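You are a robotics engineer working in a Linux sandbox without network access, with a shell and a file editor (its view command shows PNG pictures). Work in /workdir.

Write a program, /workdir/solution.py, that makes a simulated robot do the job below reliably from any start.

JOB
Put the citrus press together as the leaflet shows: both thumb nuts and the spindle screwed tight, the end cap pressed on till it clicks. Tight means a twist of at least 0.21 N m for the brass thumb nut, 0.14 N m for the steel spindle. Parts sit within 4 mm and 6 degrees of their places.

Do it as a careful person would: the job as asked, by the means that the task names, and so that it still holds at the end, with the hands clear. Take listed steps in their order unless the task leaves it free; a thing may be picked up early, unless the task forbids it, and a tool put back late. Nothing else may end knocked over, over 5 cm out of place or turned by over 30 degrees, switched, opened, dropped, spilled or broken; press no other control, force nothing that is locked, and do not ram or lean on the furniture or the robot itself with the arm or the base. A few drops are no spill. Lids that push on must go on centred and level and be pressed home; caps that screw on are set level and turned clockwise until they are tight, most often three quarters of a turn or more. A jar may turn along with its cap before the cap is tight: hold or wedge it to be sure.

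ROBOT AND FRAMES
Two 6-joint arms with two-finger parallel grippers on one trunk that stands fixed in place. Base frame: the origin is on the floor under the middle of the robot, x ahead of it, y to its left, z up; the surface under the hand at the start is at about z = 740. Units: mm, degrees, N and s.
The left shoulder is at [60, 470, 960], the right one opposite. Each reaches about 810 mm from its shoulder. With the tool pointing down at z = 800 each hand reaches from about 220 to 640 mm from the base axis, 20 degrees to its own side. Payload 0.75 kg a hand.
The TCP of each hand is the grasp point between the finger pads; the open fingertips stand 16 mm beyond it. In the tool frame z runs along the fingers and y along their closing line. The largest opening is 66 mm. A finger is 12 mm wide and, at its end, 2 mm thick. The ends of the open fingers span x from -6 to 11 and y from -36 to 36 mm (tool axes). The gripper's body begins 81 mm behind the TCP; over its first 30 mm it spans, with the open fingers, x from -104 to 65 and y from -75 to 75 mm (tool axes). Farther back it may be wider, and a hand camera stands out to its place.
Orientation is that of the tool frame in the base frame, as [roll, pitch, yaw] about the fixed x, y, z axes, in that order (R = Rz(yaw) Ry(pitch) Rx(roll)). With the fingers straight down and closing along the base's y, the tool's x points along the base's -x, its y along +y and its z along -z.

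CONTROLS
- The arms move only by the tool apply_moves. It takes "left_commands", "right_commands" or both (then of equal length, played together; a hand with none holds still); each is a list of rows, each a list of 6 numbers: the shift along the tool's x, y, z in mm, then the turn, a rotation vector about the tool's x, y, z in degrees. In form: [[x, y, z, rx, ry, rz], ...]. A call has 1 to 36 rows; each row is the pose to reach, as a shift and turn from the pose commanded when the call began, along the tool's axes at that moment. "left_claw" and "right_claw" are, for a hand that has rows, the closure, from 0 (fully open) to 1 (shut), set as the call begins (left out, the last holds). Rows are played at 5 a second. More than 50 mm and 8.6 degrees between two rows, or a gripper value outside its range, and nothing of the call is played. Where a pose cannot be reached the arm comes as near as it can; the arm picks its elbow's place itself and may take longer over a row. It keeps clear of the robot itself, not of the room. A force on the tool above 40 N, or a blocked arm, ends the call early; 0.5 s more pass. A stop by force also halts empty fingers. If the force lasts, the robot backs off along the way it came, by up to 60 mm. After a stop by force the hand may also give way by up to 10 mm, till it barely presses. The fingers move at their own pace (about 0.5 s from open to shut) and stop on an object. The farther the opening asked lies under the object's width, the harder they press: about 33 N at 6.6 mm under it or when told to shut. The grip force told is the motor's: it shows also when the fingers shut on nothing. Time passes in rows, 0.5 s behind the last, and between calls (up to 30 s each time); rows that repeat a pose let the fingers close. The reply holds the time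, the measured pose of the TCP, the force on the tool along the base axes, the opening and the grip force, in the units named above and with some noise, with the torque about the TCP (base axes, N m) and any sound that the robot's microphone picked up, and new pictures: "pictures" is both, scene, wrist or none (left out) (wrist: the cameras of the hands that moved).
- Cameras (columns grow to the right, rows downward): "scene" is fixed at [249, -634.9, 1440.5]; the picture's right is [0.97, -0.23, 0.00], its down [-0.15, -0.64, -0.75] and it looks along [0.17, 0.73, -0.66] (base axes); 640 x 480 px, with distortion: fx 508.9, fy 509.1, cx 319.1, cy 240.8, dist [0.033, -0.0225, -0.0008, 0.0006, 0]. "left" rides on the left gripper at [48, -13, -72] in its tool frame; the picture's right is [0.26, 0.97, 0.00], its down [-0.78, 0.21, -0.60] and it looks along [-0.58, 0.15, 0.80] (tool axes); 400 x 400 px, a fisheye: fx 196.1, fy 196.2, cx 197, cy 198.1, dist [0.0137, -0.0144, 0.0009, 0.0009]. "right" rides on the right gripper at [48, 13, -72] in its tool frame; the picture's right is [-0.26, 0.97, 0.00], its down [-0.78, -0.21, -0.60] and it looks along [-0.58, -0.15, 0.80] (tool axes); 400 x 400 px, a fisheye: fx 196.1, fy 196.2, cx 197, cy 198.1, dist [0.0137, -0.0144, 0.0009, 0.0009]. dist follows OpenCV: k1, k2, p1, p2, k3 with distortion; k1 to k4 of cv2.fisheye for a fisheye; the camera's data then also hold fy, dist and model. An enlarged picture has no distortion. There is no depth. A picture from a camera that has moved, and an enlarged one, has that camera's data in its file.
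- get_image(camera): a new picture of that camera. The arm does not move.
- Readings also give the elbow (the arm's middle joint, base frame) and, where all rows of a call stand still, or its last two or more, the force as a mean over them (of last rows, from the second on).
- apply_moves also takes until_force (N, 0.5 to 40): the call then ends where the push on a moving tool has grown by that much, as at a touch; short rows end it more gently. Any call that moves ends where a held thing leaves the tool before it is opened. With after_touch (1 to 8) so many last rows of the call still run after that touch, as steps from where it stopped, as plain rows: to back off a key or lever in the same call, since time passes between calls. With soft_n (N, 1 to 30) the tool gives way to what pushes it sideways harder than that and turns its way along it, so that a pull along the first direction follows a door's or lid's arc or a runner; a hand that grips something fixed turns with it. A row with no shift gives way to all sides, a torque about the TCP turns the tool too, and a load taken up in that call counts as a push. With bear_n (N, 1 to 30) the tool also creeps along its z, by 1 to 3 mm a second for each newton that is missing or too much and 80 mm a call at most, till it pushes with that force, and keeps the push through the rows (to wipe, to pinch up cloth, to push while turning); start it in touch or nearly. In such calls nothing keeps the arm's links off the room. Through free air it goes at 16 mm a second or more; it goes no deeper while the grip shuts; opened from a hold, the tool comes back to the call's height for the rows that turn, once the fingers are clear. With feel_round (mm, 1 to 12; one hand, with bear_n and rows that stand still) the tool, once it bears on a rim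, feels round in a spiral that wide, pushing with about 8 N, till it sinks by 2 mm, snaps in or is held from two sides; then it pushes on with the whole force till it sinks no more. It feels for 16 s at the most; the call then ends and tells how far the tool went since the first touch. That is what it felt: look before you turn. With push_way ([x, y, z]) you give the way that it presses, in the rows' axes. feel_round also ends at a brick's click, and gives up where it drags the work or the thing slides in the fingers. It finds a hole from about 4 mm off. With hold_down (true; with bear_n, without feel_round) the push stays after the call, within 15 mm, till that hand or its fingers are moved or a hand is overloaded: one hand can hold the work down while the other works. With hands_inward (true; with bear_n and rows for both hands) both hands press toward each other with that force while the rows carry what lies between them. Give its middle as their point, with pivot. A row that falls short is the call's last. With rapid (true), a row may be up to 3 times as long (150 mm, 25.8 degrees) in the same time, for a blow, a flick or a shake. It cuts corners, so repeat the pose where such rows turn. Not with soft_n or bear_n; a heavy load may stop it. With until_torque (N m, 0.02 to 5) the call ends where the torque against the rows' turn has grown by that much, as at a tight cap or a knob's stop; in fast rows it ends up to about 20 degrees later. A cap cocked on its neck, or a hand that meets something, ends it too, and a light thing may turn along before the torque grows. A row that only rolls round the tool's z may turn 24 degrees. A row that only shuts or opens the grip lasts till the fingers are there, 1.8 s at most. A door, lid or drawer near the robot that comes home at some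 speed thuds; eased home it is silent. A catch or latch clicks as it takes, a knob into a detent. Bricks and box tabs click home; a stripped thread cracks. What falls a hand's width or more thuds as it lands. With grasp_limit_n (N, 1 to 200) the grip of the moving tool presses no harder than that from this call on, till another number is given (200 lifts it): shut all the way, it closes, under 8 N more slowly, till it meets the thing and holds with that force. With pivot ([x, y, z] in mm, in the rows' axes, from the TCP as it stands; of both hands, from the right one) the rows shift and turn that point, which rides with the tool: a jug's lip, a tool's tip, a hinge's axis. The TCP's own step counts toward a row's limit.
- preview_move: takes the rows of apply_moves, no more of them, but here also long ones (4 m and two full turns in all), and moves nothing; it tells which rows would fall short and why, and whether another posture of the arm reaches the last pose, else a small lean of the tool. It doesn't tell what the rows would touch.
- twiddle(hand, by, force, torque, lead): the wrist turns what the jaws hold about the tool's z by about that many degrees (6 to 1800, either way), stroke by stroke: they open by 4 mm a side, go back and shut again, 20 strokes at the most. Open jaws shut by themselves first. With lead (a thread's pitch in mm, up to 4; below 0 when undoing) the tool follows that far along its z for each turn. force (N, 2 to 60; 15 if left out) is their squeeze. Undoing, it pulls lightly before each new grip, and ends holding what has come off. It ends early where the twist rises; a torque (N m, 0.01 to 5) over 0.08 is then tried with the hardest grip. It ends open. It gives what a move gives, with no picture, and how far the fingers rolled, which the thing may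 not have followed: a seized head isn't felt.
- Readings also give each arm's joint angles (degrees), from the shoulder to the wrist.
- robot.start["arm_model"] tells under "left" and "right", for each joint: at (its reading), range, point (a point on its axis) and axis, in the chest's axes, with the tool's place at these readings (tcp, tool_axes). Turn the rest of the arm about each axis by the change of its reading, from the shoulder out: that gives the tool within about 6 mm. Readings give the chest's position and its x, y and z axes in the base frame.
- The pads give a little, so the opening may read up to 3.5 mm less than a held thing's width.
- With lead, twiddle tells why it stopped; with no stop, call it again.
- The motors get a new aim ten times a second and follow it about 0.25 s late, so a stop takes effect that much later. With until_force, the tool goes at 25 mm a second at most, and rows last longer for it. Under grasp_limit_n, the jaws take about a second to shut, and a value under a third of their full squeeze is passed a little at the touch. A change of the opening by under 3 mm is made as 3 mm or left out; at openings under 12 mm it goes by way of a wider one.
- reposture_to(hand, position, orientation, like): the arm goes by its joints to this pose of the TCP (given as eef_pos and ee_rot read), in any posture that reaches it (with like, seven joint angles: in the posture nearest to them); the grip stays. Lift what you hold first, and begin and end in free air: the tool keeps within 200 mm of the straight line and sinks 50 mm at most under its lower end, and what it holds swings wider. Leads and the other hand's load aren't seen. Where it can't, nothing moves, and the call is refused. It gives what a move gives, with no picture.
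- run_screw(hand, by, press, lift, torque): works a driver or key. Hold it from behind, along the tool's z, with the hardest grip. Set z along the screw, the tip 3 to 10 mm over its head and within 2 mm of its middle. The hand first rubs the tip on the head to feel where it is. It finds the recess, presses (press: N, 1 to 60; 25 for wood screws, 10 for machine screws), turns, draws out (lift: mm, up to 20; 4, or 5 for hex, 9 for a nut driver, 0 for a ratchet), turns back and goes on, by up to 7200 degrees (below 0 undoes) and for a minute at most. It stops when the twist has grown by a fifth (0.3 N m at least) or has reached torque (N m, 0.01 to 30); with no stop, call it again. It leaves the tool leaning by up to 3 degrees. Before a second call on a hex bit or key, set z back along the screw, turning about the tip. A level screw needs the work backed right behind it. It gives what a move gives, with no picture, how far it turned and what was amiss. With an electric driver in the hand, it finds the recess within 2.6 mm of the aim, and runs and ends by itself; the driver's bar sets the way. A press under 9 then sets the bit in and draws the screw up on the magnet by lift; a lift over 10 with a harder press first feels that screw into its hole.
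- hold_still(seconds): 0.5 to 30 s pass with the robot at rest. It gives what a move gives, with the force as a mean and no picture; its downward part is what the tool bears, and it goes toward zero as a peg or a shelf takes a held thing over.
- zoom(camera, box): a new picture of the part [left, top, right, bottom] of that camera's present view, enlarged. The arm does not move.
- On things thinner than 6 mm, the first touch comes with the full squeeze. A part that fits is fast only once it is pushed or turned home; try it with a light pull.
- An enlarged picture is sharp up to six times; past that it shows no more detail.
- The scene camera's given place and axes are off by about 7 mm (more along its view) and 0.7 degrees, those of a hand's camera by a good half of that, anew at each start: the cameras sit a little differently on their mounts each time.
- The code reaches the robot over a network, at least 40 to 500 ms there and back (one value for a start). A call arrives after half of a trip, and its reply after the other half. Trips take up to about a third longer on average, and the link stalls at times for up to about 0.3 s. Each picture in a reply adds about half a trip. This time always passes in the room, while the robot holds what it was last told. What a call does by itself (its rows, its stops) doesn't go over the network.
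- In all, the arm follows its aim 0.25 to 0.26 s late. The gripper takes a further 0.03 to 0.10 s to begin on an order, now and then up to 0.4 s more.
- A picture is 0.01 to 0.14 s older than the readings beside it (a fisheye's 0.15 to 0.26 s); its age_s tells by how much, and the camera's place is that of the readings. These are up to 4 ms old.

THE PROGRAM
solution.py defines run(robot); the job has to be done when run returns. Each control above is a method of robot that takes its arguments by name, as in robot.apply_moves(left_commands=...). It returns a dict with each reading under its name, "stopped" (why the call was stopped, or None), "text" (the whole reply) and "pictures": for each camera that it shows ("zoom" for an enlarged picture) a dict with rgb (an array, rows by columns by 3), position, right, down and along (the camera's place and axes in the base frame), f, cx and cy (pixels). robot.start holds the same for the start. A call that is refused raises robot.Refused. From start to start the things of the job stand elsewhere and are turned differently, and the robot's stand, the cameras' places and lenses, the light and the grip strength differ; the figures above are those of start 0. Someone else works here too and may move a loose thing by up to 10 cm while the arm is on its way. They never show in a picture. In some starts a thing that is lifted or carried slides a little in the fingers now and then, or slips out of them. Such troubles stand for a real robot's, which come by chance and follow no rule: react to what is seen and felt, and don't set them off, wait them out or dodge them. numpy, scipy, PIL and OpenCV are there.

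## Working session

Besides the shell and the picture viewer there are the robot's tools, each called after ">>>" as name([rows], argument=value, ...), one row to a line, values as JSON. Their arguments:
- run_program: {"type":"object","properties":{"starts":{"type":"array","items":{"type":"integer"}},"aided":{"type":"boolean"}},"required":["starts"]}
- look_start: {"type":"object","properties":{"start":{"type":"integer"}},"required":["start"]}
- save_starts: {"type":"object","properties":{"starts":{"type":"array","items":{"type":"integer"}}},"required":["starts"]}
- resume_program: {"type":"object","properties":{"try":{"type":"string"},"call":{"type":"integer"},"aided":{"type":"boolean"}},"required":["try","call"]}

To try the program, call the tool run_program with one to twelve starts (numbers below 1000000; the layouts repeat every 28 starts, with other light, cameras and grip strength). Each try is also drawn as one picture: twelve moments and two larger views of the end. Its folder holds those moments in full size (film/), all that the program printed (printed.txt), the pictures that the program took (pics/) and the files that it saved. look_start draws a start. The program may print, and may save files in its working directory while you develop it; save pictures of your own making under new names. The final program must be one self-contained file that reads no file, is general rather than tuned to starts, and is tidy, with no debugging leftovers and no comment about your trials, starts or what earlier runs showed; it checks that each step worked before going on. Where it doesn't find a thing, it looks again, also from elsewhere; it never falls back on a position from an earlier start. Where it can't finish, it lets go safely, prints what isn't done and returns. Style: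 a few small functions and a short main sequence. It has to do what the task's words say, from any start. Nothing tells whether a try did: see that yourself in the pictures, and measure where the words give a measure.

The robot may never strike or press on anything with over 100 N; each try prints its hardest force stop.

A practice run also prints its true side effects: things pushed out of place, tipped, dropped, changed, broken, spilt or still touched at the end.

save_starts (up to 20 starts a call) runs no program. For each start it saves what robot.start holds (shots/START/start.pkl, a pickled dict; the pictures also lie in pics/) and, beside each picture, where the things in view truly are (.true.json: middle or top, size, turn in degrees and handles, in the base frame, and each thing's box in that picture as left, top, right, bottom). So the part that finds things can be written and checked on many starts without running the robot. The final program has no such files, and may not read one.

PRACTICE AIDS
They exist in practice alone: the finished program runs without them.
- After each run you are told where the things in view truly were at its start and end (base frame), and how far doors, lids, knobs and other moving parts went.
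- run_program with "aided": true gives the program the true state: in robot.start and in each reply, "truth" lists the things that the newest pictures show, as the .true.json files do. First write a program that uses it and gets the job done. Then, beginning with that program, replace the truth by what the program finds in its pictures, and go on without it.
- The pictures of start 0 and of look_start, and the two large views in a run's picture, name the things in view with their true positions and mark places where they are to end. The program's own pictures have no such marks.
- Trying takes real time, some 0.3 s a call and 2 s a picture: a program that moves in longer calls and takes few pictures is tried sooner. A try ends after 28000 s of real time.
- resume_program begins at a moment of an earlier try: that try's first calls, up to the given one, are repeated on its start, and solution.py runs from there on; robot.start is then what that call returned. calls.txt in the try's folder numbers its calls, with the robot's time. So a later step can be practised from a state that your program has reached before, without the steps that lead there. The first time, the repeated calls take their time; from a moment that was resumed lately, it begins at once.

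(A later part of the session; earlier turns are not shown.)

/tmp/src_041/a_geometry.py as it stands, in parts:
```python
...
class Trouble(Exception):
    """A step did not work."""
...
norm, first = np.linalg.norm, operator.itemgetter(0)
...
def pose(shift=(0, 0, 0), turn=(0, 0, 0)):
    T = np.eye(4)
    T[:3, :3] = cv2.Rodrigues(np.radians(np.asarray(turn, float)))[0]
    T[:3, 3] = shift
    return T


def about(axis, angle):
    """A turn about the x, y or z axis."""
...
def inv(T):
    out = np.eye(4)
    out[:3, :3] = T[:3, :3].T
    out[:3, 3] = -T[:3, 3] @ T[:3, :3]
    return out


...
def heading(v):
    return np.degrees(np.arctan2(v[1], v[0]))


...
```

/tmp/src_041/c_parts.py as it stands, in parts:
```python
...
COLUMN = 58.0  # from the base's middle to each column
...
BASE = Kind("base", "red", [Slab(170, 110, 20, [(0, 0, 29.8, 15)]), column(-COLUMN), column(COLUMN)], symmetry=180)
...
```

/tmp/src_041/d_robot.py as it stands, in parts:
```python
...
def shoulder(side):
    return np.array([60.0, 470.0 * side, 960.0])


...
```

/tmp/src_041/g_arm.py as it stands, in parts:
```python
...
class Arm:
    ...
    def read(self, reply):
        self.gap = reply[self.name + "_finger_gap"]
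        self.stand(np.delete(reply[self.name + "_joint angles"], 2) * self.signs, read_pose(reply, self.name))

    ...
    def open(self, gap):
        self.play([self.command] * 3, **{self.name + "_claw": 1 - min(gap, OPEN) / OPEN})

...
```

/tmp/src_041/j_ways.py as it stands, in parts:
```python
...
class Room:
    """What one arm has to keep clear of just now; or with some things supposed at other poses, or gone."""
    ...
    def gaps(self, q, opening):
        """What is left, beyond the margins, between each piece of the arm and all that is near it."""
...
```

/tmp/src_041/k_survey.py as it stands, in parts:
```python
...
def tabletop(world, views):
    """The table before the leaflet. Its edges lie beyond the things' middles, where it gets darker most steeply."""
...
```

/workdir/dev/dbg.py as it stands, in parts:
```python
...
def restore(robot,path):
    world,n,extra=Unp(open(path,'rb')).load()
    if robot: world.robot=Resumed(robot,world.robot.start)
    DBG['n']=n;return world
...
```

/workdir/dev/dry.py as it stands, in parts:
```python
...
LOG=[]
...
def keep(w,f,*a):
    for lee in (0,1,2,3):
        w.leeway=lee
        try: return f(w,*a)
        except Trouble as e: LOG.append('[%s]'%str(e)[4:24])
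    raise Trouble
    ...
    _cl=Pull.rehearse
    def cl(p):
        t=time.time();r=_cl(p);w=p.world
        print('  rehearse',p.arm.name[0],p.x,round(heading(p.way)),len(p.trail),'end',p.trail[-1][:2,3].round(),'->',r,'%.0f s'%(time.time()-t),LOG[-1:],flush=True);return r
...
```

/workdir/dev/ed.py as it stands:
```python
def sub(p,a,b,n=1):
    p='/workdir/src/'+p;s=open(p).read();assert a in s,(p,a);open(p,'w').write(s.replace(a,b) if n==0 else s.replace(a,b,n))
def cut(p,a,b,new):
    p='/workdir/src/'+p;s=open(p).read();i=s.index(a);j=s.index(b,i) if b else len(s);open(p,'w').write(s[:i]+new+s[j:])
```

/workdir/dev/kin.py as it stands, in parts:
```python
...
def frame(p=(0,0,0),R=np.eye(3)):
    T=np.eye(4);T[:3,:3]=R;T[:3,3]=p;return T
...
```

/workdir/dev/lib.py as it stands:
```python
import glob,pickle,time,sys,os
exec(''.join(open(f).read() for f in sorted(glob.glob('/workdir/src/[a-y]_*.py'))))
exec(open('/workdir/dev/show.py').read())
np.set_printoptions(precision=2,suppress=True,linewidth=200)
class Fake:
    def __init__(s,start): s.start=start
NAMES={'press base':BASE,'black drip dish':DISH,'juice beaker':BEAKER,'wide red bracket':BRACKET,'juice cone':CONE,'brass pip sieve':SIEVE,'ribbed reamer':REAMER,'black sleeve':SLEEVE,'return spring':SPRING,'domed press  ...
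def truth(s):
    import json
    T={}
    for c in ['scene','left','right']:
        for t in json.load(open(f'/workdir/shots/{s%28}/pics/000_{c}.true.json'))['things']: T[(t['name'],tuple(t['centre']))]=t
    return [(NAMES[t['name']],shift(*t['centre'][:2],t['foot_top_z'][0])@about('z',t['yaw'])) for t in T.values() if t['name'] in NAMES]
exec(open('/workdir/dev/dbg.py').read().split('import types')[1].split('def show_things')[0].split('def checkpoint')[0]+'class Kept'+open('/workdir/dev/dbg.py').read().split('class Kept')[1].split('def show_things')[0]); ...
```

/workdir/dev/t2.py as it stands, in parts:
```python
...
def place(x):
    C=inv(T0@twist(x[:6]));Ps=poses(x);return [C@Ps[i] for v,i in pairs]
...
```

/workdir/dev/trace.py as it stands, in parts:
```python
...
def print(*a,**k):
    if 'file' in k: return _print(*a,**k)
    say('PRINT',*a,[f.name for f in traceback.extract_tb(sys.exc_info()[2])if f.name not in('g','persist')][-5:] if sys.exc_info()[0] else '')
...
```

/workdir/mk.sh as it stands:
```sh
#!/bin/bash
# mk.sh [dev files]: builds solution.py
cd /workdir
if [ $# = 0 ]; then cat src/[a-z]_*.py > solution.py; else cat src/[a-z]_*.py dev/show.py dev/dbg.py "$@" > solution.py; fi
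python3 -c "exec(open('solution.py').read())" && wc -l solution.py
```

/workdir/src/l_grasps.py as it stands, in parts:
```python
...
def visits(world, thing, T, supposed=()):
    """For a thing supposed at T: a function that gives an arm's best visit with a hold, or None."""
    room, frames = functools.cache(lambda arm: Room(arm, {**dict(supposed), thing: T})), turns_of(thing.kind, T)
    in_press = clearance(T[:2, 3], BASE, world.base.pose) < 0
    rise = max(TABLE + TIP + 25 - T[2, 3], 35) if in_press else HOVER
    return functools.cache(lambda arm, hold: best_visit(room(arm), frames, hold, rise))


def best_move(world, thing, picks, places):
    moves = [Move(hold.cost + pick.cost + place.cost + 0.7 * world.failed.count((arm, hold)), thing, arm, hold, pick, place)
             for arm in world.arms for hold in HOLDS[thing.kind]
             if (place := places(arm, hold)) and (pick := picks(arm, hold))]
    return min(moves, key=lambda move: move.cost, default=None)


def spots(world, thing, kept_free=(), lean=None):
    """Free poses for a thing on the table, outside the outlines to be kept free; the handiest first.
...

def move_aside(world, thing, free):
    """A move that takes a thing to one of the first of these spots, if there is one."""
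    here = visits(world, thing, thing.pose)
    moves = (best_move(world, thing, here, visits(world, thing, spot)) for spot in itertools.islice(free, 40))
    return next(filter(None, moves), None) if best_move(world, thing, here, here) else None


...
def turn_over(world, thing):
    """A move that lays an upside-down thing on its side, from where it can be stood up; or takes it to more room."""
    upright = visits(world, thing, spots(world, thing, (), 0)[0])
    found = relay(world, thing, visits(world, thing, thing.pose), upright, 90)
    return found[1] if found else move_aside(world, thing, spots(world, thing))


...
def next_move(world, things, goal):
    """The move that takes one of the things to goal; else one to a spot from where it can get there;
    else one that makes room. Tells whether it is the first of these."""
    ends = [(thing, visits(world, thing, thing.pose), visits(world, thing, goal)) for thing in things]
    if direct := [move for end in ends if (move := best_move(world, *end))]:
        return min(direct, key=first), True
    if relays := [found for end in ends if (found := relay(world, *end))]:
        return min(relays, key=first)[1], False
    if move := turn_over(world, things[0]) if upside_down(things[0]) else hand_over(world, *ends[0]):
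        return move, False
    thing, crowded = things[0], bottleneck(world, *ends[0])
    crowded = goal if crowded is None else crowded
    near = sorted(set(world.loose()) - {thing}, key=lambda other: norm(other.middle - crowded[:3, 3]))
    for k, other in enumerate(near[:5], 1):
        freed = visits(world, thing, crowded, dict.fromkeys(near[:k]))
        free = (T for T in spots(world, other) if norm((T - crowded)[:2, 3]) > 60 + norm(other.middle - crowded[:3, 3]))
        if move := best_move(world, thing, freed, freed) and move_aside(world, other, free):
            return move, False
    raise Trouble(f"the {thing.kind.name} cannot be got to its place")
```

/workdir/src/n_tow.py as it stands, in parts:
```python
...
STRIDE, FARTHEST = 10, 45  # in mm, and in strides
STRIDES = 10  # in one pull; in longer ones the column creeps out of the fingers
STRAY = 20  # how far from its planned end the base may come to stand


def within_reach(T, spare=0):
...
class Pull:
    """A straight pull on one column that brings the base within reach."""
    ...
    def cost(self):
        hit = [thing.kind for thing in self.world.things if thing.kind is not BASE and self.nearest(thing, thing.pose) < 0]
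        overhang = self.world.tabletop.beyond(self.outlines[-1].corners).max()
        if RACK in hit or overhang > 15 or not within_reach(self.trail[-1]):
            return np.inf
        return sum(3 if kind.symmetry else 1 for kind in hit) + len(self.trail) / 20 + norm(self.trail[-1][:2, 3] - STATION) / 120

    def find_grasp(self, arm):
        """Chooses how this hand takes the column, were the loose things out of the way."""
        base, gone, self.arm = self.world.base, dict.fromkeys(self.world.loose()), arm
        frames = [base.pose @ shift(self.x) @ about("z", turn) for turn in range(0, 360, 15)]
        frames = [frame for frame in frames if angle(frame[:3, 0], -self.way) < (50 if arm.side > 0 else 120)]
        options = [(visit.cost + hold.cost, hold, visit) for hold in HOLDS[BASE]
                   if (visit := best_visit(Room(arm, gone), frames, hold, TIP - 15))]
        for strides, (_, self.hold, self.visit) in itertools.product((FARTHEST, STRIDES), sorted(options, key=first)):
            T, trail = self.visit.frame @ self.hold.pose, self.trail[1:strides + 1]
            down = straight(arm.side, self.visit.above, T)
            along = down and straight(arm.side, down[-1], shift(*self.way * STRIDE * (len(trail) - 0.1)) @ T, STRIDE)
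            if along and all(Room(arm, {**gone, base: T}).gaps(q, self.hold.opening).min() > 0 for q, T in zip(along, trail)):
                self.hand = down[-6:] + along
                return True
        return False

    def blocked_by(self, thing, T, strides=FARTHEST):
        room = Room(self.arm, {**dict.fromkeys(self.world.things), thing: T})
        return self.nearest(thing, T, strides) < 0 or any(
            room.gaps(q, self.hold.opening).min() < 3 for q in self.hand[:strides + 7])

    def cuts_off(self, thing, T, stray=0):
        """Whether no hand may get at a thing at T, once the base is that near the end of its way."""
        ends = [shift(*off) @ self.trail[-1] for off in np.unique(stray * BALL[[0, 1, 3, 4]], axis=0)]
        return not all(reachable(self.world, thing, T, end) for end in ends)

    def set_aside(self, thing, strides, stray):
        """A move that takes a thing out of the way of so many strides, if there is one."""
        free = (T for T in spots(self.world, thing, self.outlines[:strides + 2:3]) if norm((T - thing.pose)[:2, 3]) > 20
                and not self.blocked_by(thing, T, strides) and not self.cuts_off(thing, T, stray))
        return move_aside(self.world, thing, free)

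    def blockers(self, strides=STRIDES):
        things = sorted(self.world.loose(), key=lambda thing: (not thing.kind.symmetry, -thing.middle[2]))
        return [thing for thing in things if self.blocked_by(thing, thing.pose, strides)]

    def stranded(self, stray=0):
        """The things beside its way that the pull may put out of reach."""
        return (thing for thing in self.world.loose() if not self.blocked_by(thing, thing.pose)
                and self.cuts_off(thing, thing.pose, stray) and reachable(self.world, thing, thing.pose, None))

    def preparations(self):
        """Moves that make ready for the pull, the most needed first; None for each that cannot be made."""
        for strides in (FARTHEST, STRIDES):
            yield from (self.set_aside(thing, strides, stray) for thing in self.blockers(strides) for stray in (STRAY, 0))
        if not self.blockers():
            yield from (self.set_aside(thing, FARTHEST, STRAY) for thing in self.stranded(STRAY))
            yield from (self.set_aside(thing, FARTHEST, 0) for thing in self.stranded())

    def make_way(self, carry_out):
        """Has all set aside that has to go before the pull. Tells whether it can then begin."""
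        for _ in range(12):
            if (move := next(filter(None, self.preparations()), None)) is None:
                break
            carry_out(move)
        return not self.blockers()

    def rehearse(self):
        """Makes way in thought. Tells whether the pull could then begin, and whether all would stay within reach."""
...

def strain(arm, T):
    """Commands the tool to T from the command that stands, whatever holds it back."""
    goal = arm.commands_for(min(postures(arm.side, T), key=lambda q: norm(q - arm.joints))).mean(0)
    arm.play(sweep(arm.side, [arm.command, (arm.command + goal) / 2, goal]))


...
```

```bash
cd /workdir; cat > /tmp/d65.py <<'EOF'
import sys
run=sys.argv[1];sys.argv=['x']
exec(open('/workdir/dev/dry.py').read())
RNG=np.random.default_rng(1)
w=restore(None,f'/workdir/runs/{run}/ck_survey.pkl')
def nm(t): return t.kind.name.split()[-1][:5]
def show(tag):
    print(tag,'base',w.base.pose[:2,3].round(),round(heading(w.base.pose[:2,0])),' '.join('%s(%d,%d%s)'%(nm(t),*t.pose[:2,3],',%d'%heading(t.pose[:2,0]) if t.kind.symmetry else '') for t in w.things if t.kind is not BASE),flush=True)
show('start');print(w.tabletop.corners.round().tolist())
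_sd,_tow=set_down,tow
def set_down(m): _sd(m); print(LOG[-1],m.place.frame[:2,3].round())
def tow(p): _tow(p); show(LOG[-1]+str(p.trail[-1][:2,3].round()))
_cl=Pull.make_way
def cl(p,f):
    t=time.time();ms=[]
    r=_cl(p,lambda m:(ms.append(nm(m.thing)),f(m)))
    print('  make_way',p.arm.name[0],p.x,round(heading(p.way)),len(p.trail),'end',p.trail[-1][:2,3].round(),ms,'->',r,[nm(x) for x in p.blockers()],[nm(x) for x in p.blockers(FARTHEST)],'%.0f s'%(time.time()-t),flush=True);return r
Pull.make_way=cl
keep(w,bring_base_near)
EOF
(timeout 200 python3 /tmp/d65.py 040_start65 > /tmp/d1.txt 2>&1 & timeout 200 python3 /tmp/d65.py 040_start47 > /tmp/d2.txt 2>&1; wait); cat /tmp/d1.txt /tmp/d2.txt; grep -i "tow\|aside\|set_down" runs/040_start65/printed.txt | head -30
```

```text
Traceback (most recent call last):
  File "/tmp/d65.py", line 5, in <module>
    w=restore(None,f'/workdir/runs/{run}/ck_survey.pkl')
  File "<string>", line 10, in restore
FileNotFoundError: [Errno 2] No such file or directory: '/workdir/runs/<function run at 0x7f0323b97d80>/ck_survey.pkl'
Traceback (most recent call last):
  File "/tmp/d65.py", line 5, in <module>
    w=restore(None,f'/workdir/runs/{run}/ck_survey.pkl')
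  File "<string>", line 10, in restore
FileNotFoundError: [Errno 2] No such file or directory: '/workdir/runs/<function run at 0x7f30cab93d80>/ck_survey.pkl'
```

```bash
cd /workdir; sed -i 's/^run=sys.argv/RUN=sys.argv/; s/{run}/{RUN}/' /tmp/d65.py
(timeout 200 python3 /tmp/d65.py 040_start65 > /tmp/d1.txt 2>&1 & timeout 200 python3 /tmp/d65.py 040_start47 > /tmp/d2.txt 2>&1; wait); cat /tmp/d1.txt /tmp/d2.txt; head -30 runs/040_start65/printed.txt | cut -c1-160
```

```text
start base [485. -75.] 90 sleev(621,-175) bridg(278,111,98) handw(250,-110) sleev(288,-216) rack(535,-343,-11) dish(649,106) reame(303,-405) brack(503,127,98) nut(355,-177) nut(348,-10) sieve(345,-324) cone(328,-84) cap(266,-278) beake(619,17) plate(374,162,104) sprin(640,-99) sprin(338,-241) spind(406,-312)
[[236.0, -521.0], [236.0, 280.0], [680.0, -521.0], [680.0, 280.0]]
  make_way l 58.0 116 26 end [396. 153.] ['plate', 'brack'] -> True [] ['brack'] 14 s
plate:l [585. 180.]
brack:l [465. 210.]
  make_way l 58.0 116 26 end [396. 153.] ['plate', 'brack'] -> True [] ['brack'] 14 s
TOWl[396. 153.] base [451.  22.] 104 sleev(621,-175) bridg(278,111,98) handw(250,-110) sleev(288,-216) rack(535,-343,-11) dish(649,106) reame(303,-405) brack(465,208,14) nut(355,-177) nut(348,-10) sieve(345,-324) cone(328,-84) cap(266,-278) beake(619,17) plate(585,180,-90) sprin(640,-99) sprin(338,-241) spind(406,-312)
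  make_way l 58.0 119 15 end [392. 147.] [] -> False ['brack'] ['plate', 'bridg', 'brack', 'sleev', 'sleev', 'beake', 'sprin', 'sprin', 'reame', 'cone', 'spind', 'cap', 'sieve', 'nut', 'nut', 'dish', 'handw'] 44 s
  make_way l 58.0 112 15 end [403. 153.] [] -> False ['brack'] ['brack'] 13 s
  make_way l 58.0 105 15 end [415. 157.] [] -> False ['brack'] ['brack'] 13 s
  make_way l 58.0 98 16 end [426. 169.] [] -> False ['brack'] ['brack'] 13 s
  make_way l 58.0 91 17 end [440. 180.] [] -> False ['brack'] ['brack'] 13 s
  make_way l -58.0 119 14 end [406. 137.] ['nut'] -> False ['brack'] ['brack'] 22 s
start base [549. -39.] 31 sleev(291,-381) handw(374,-124) rack(507,-291,0) brack(515,196,69) bridg(308,97,115) sleev(747,-261) cap(397,-13) reame(283,-329) nut(426,96) nut(633,239) dish(493,360) sieve(329,-230) sprin(291,-40) plate(347,307,138) sprin(362,-301) cone(632,-224) beake(637,120) spind(338,-398)
[[251.0, -428.0], [251.0, 376.0], [680.0, -428.0], [680.0, 376.0]]
  make_way l -58.0 136 30 end [341. 104.] ['cap', 'nut'] -> True [] ['plate', 'bridg', 'brack', 'sleev', 'sleev', 'beake', 'sprin', 'sprin', 'reame', 'cone', 'spind', 'cap', 'sieve', 'nut', 'nut', 'dish', 'handw'] 124 s
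```

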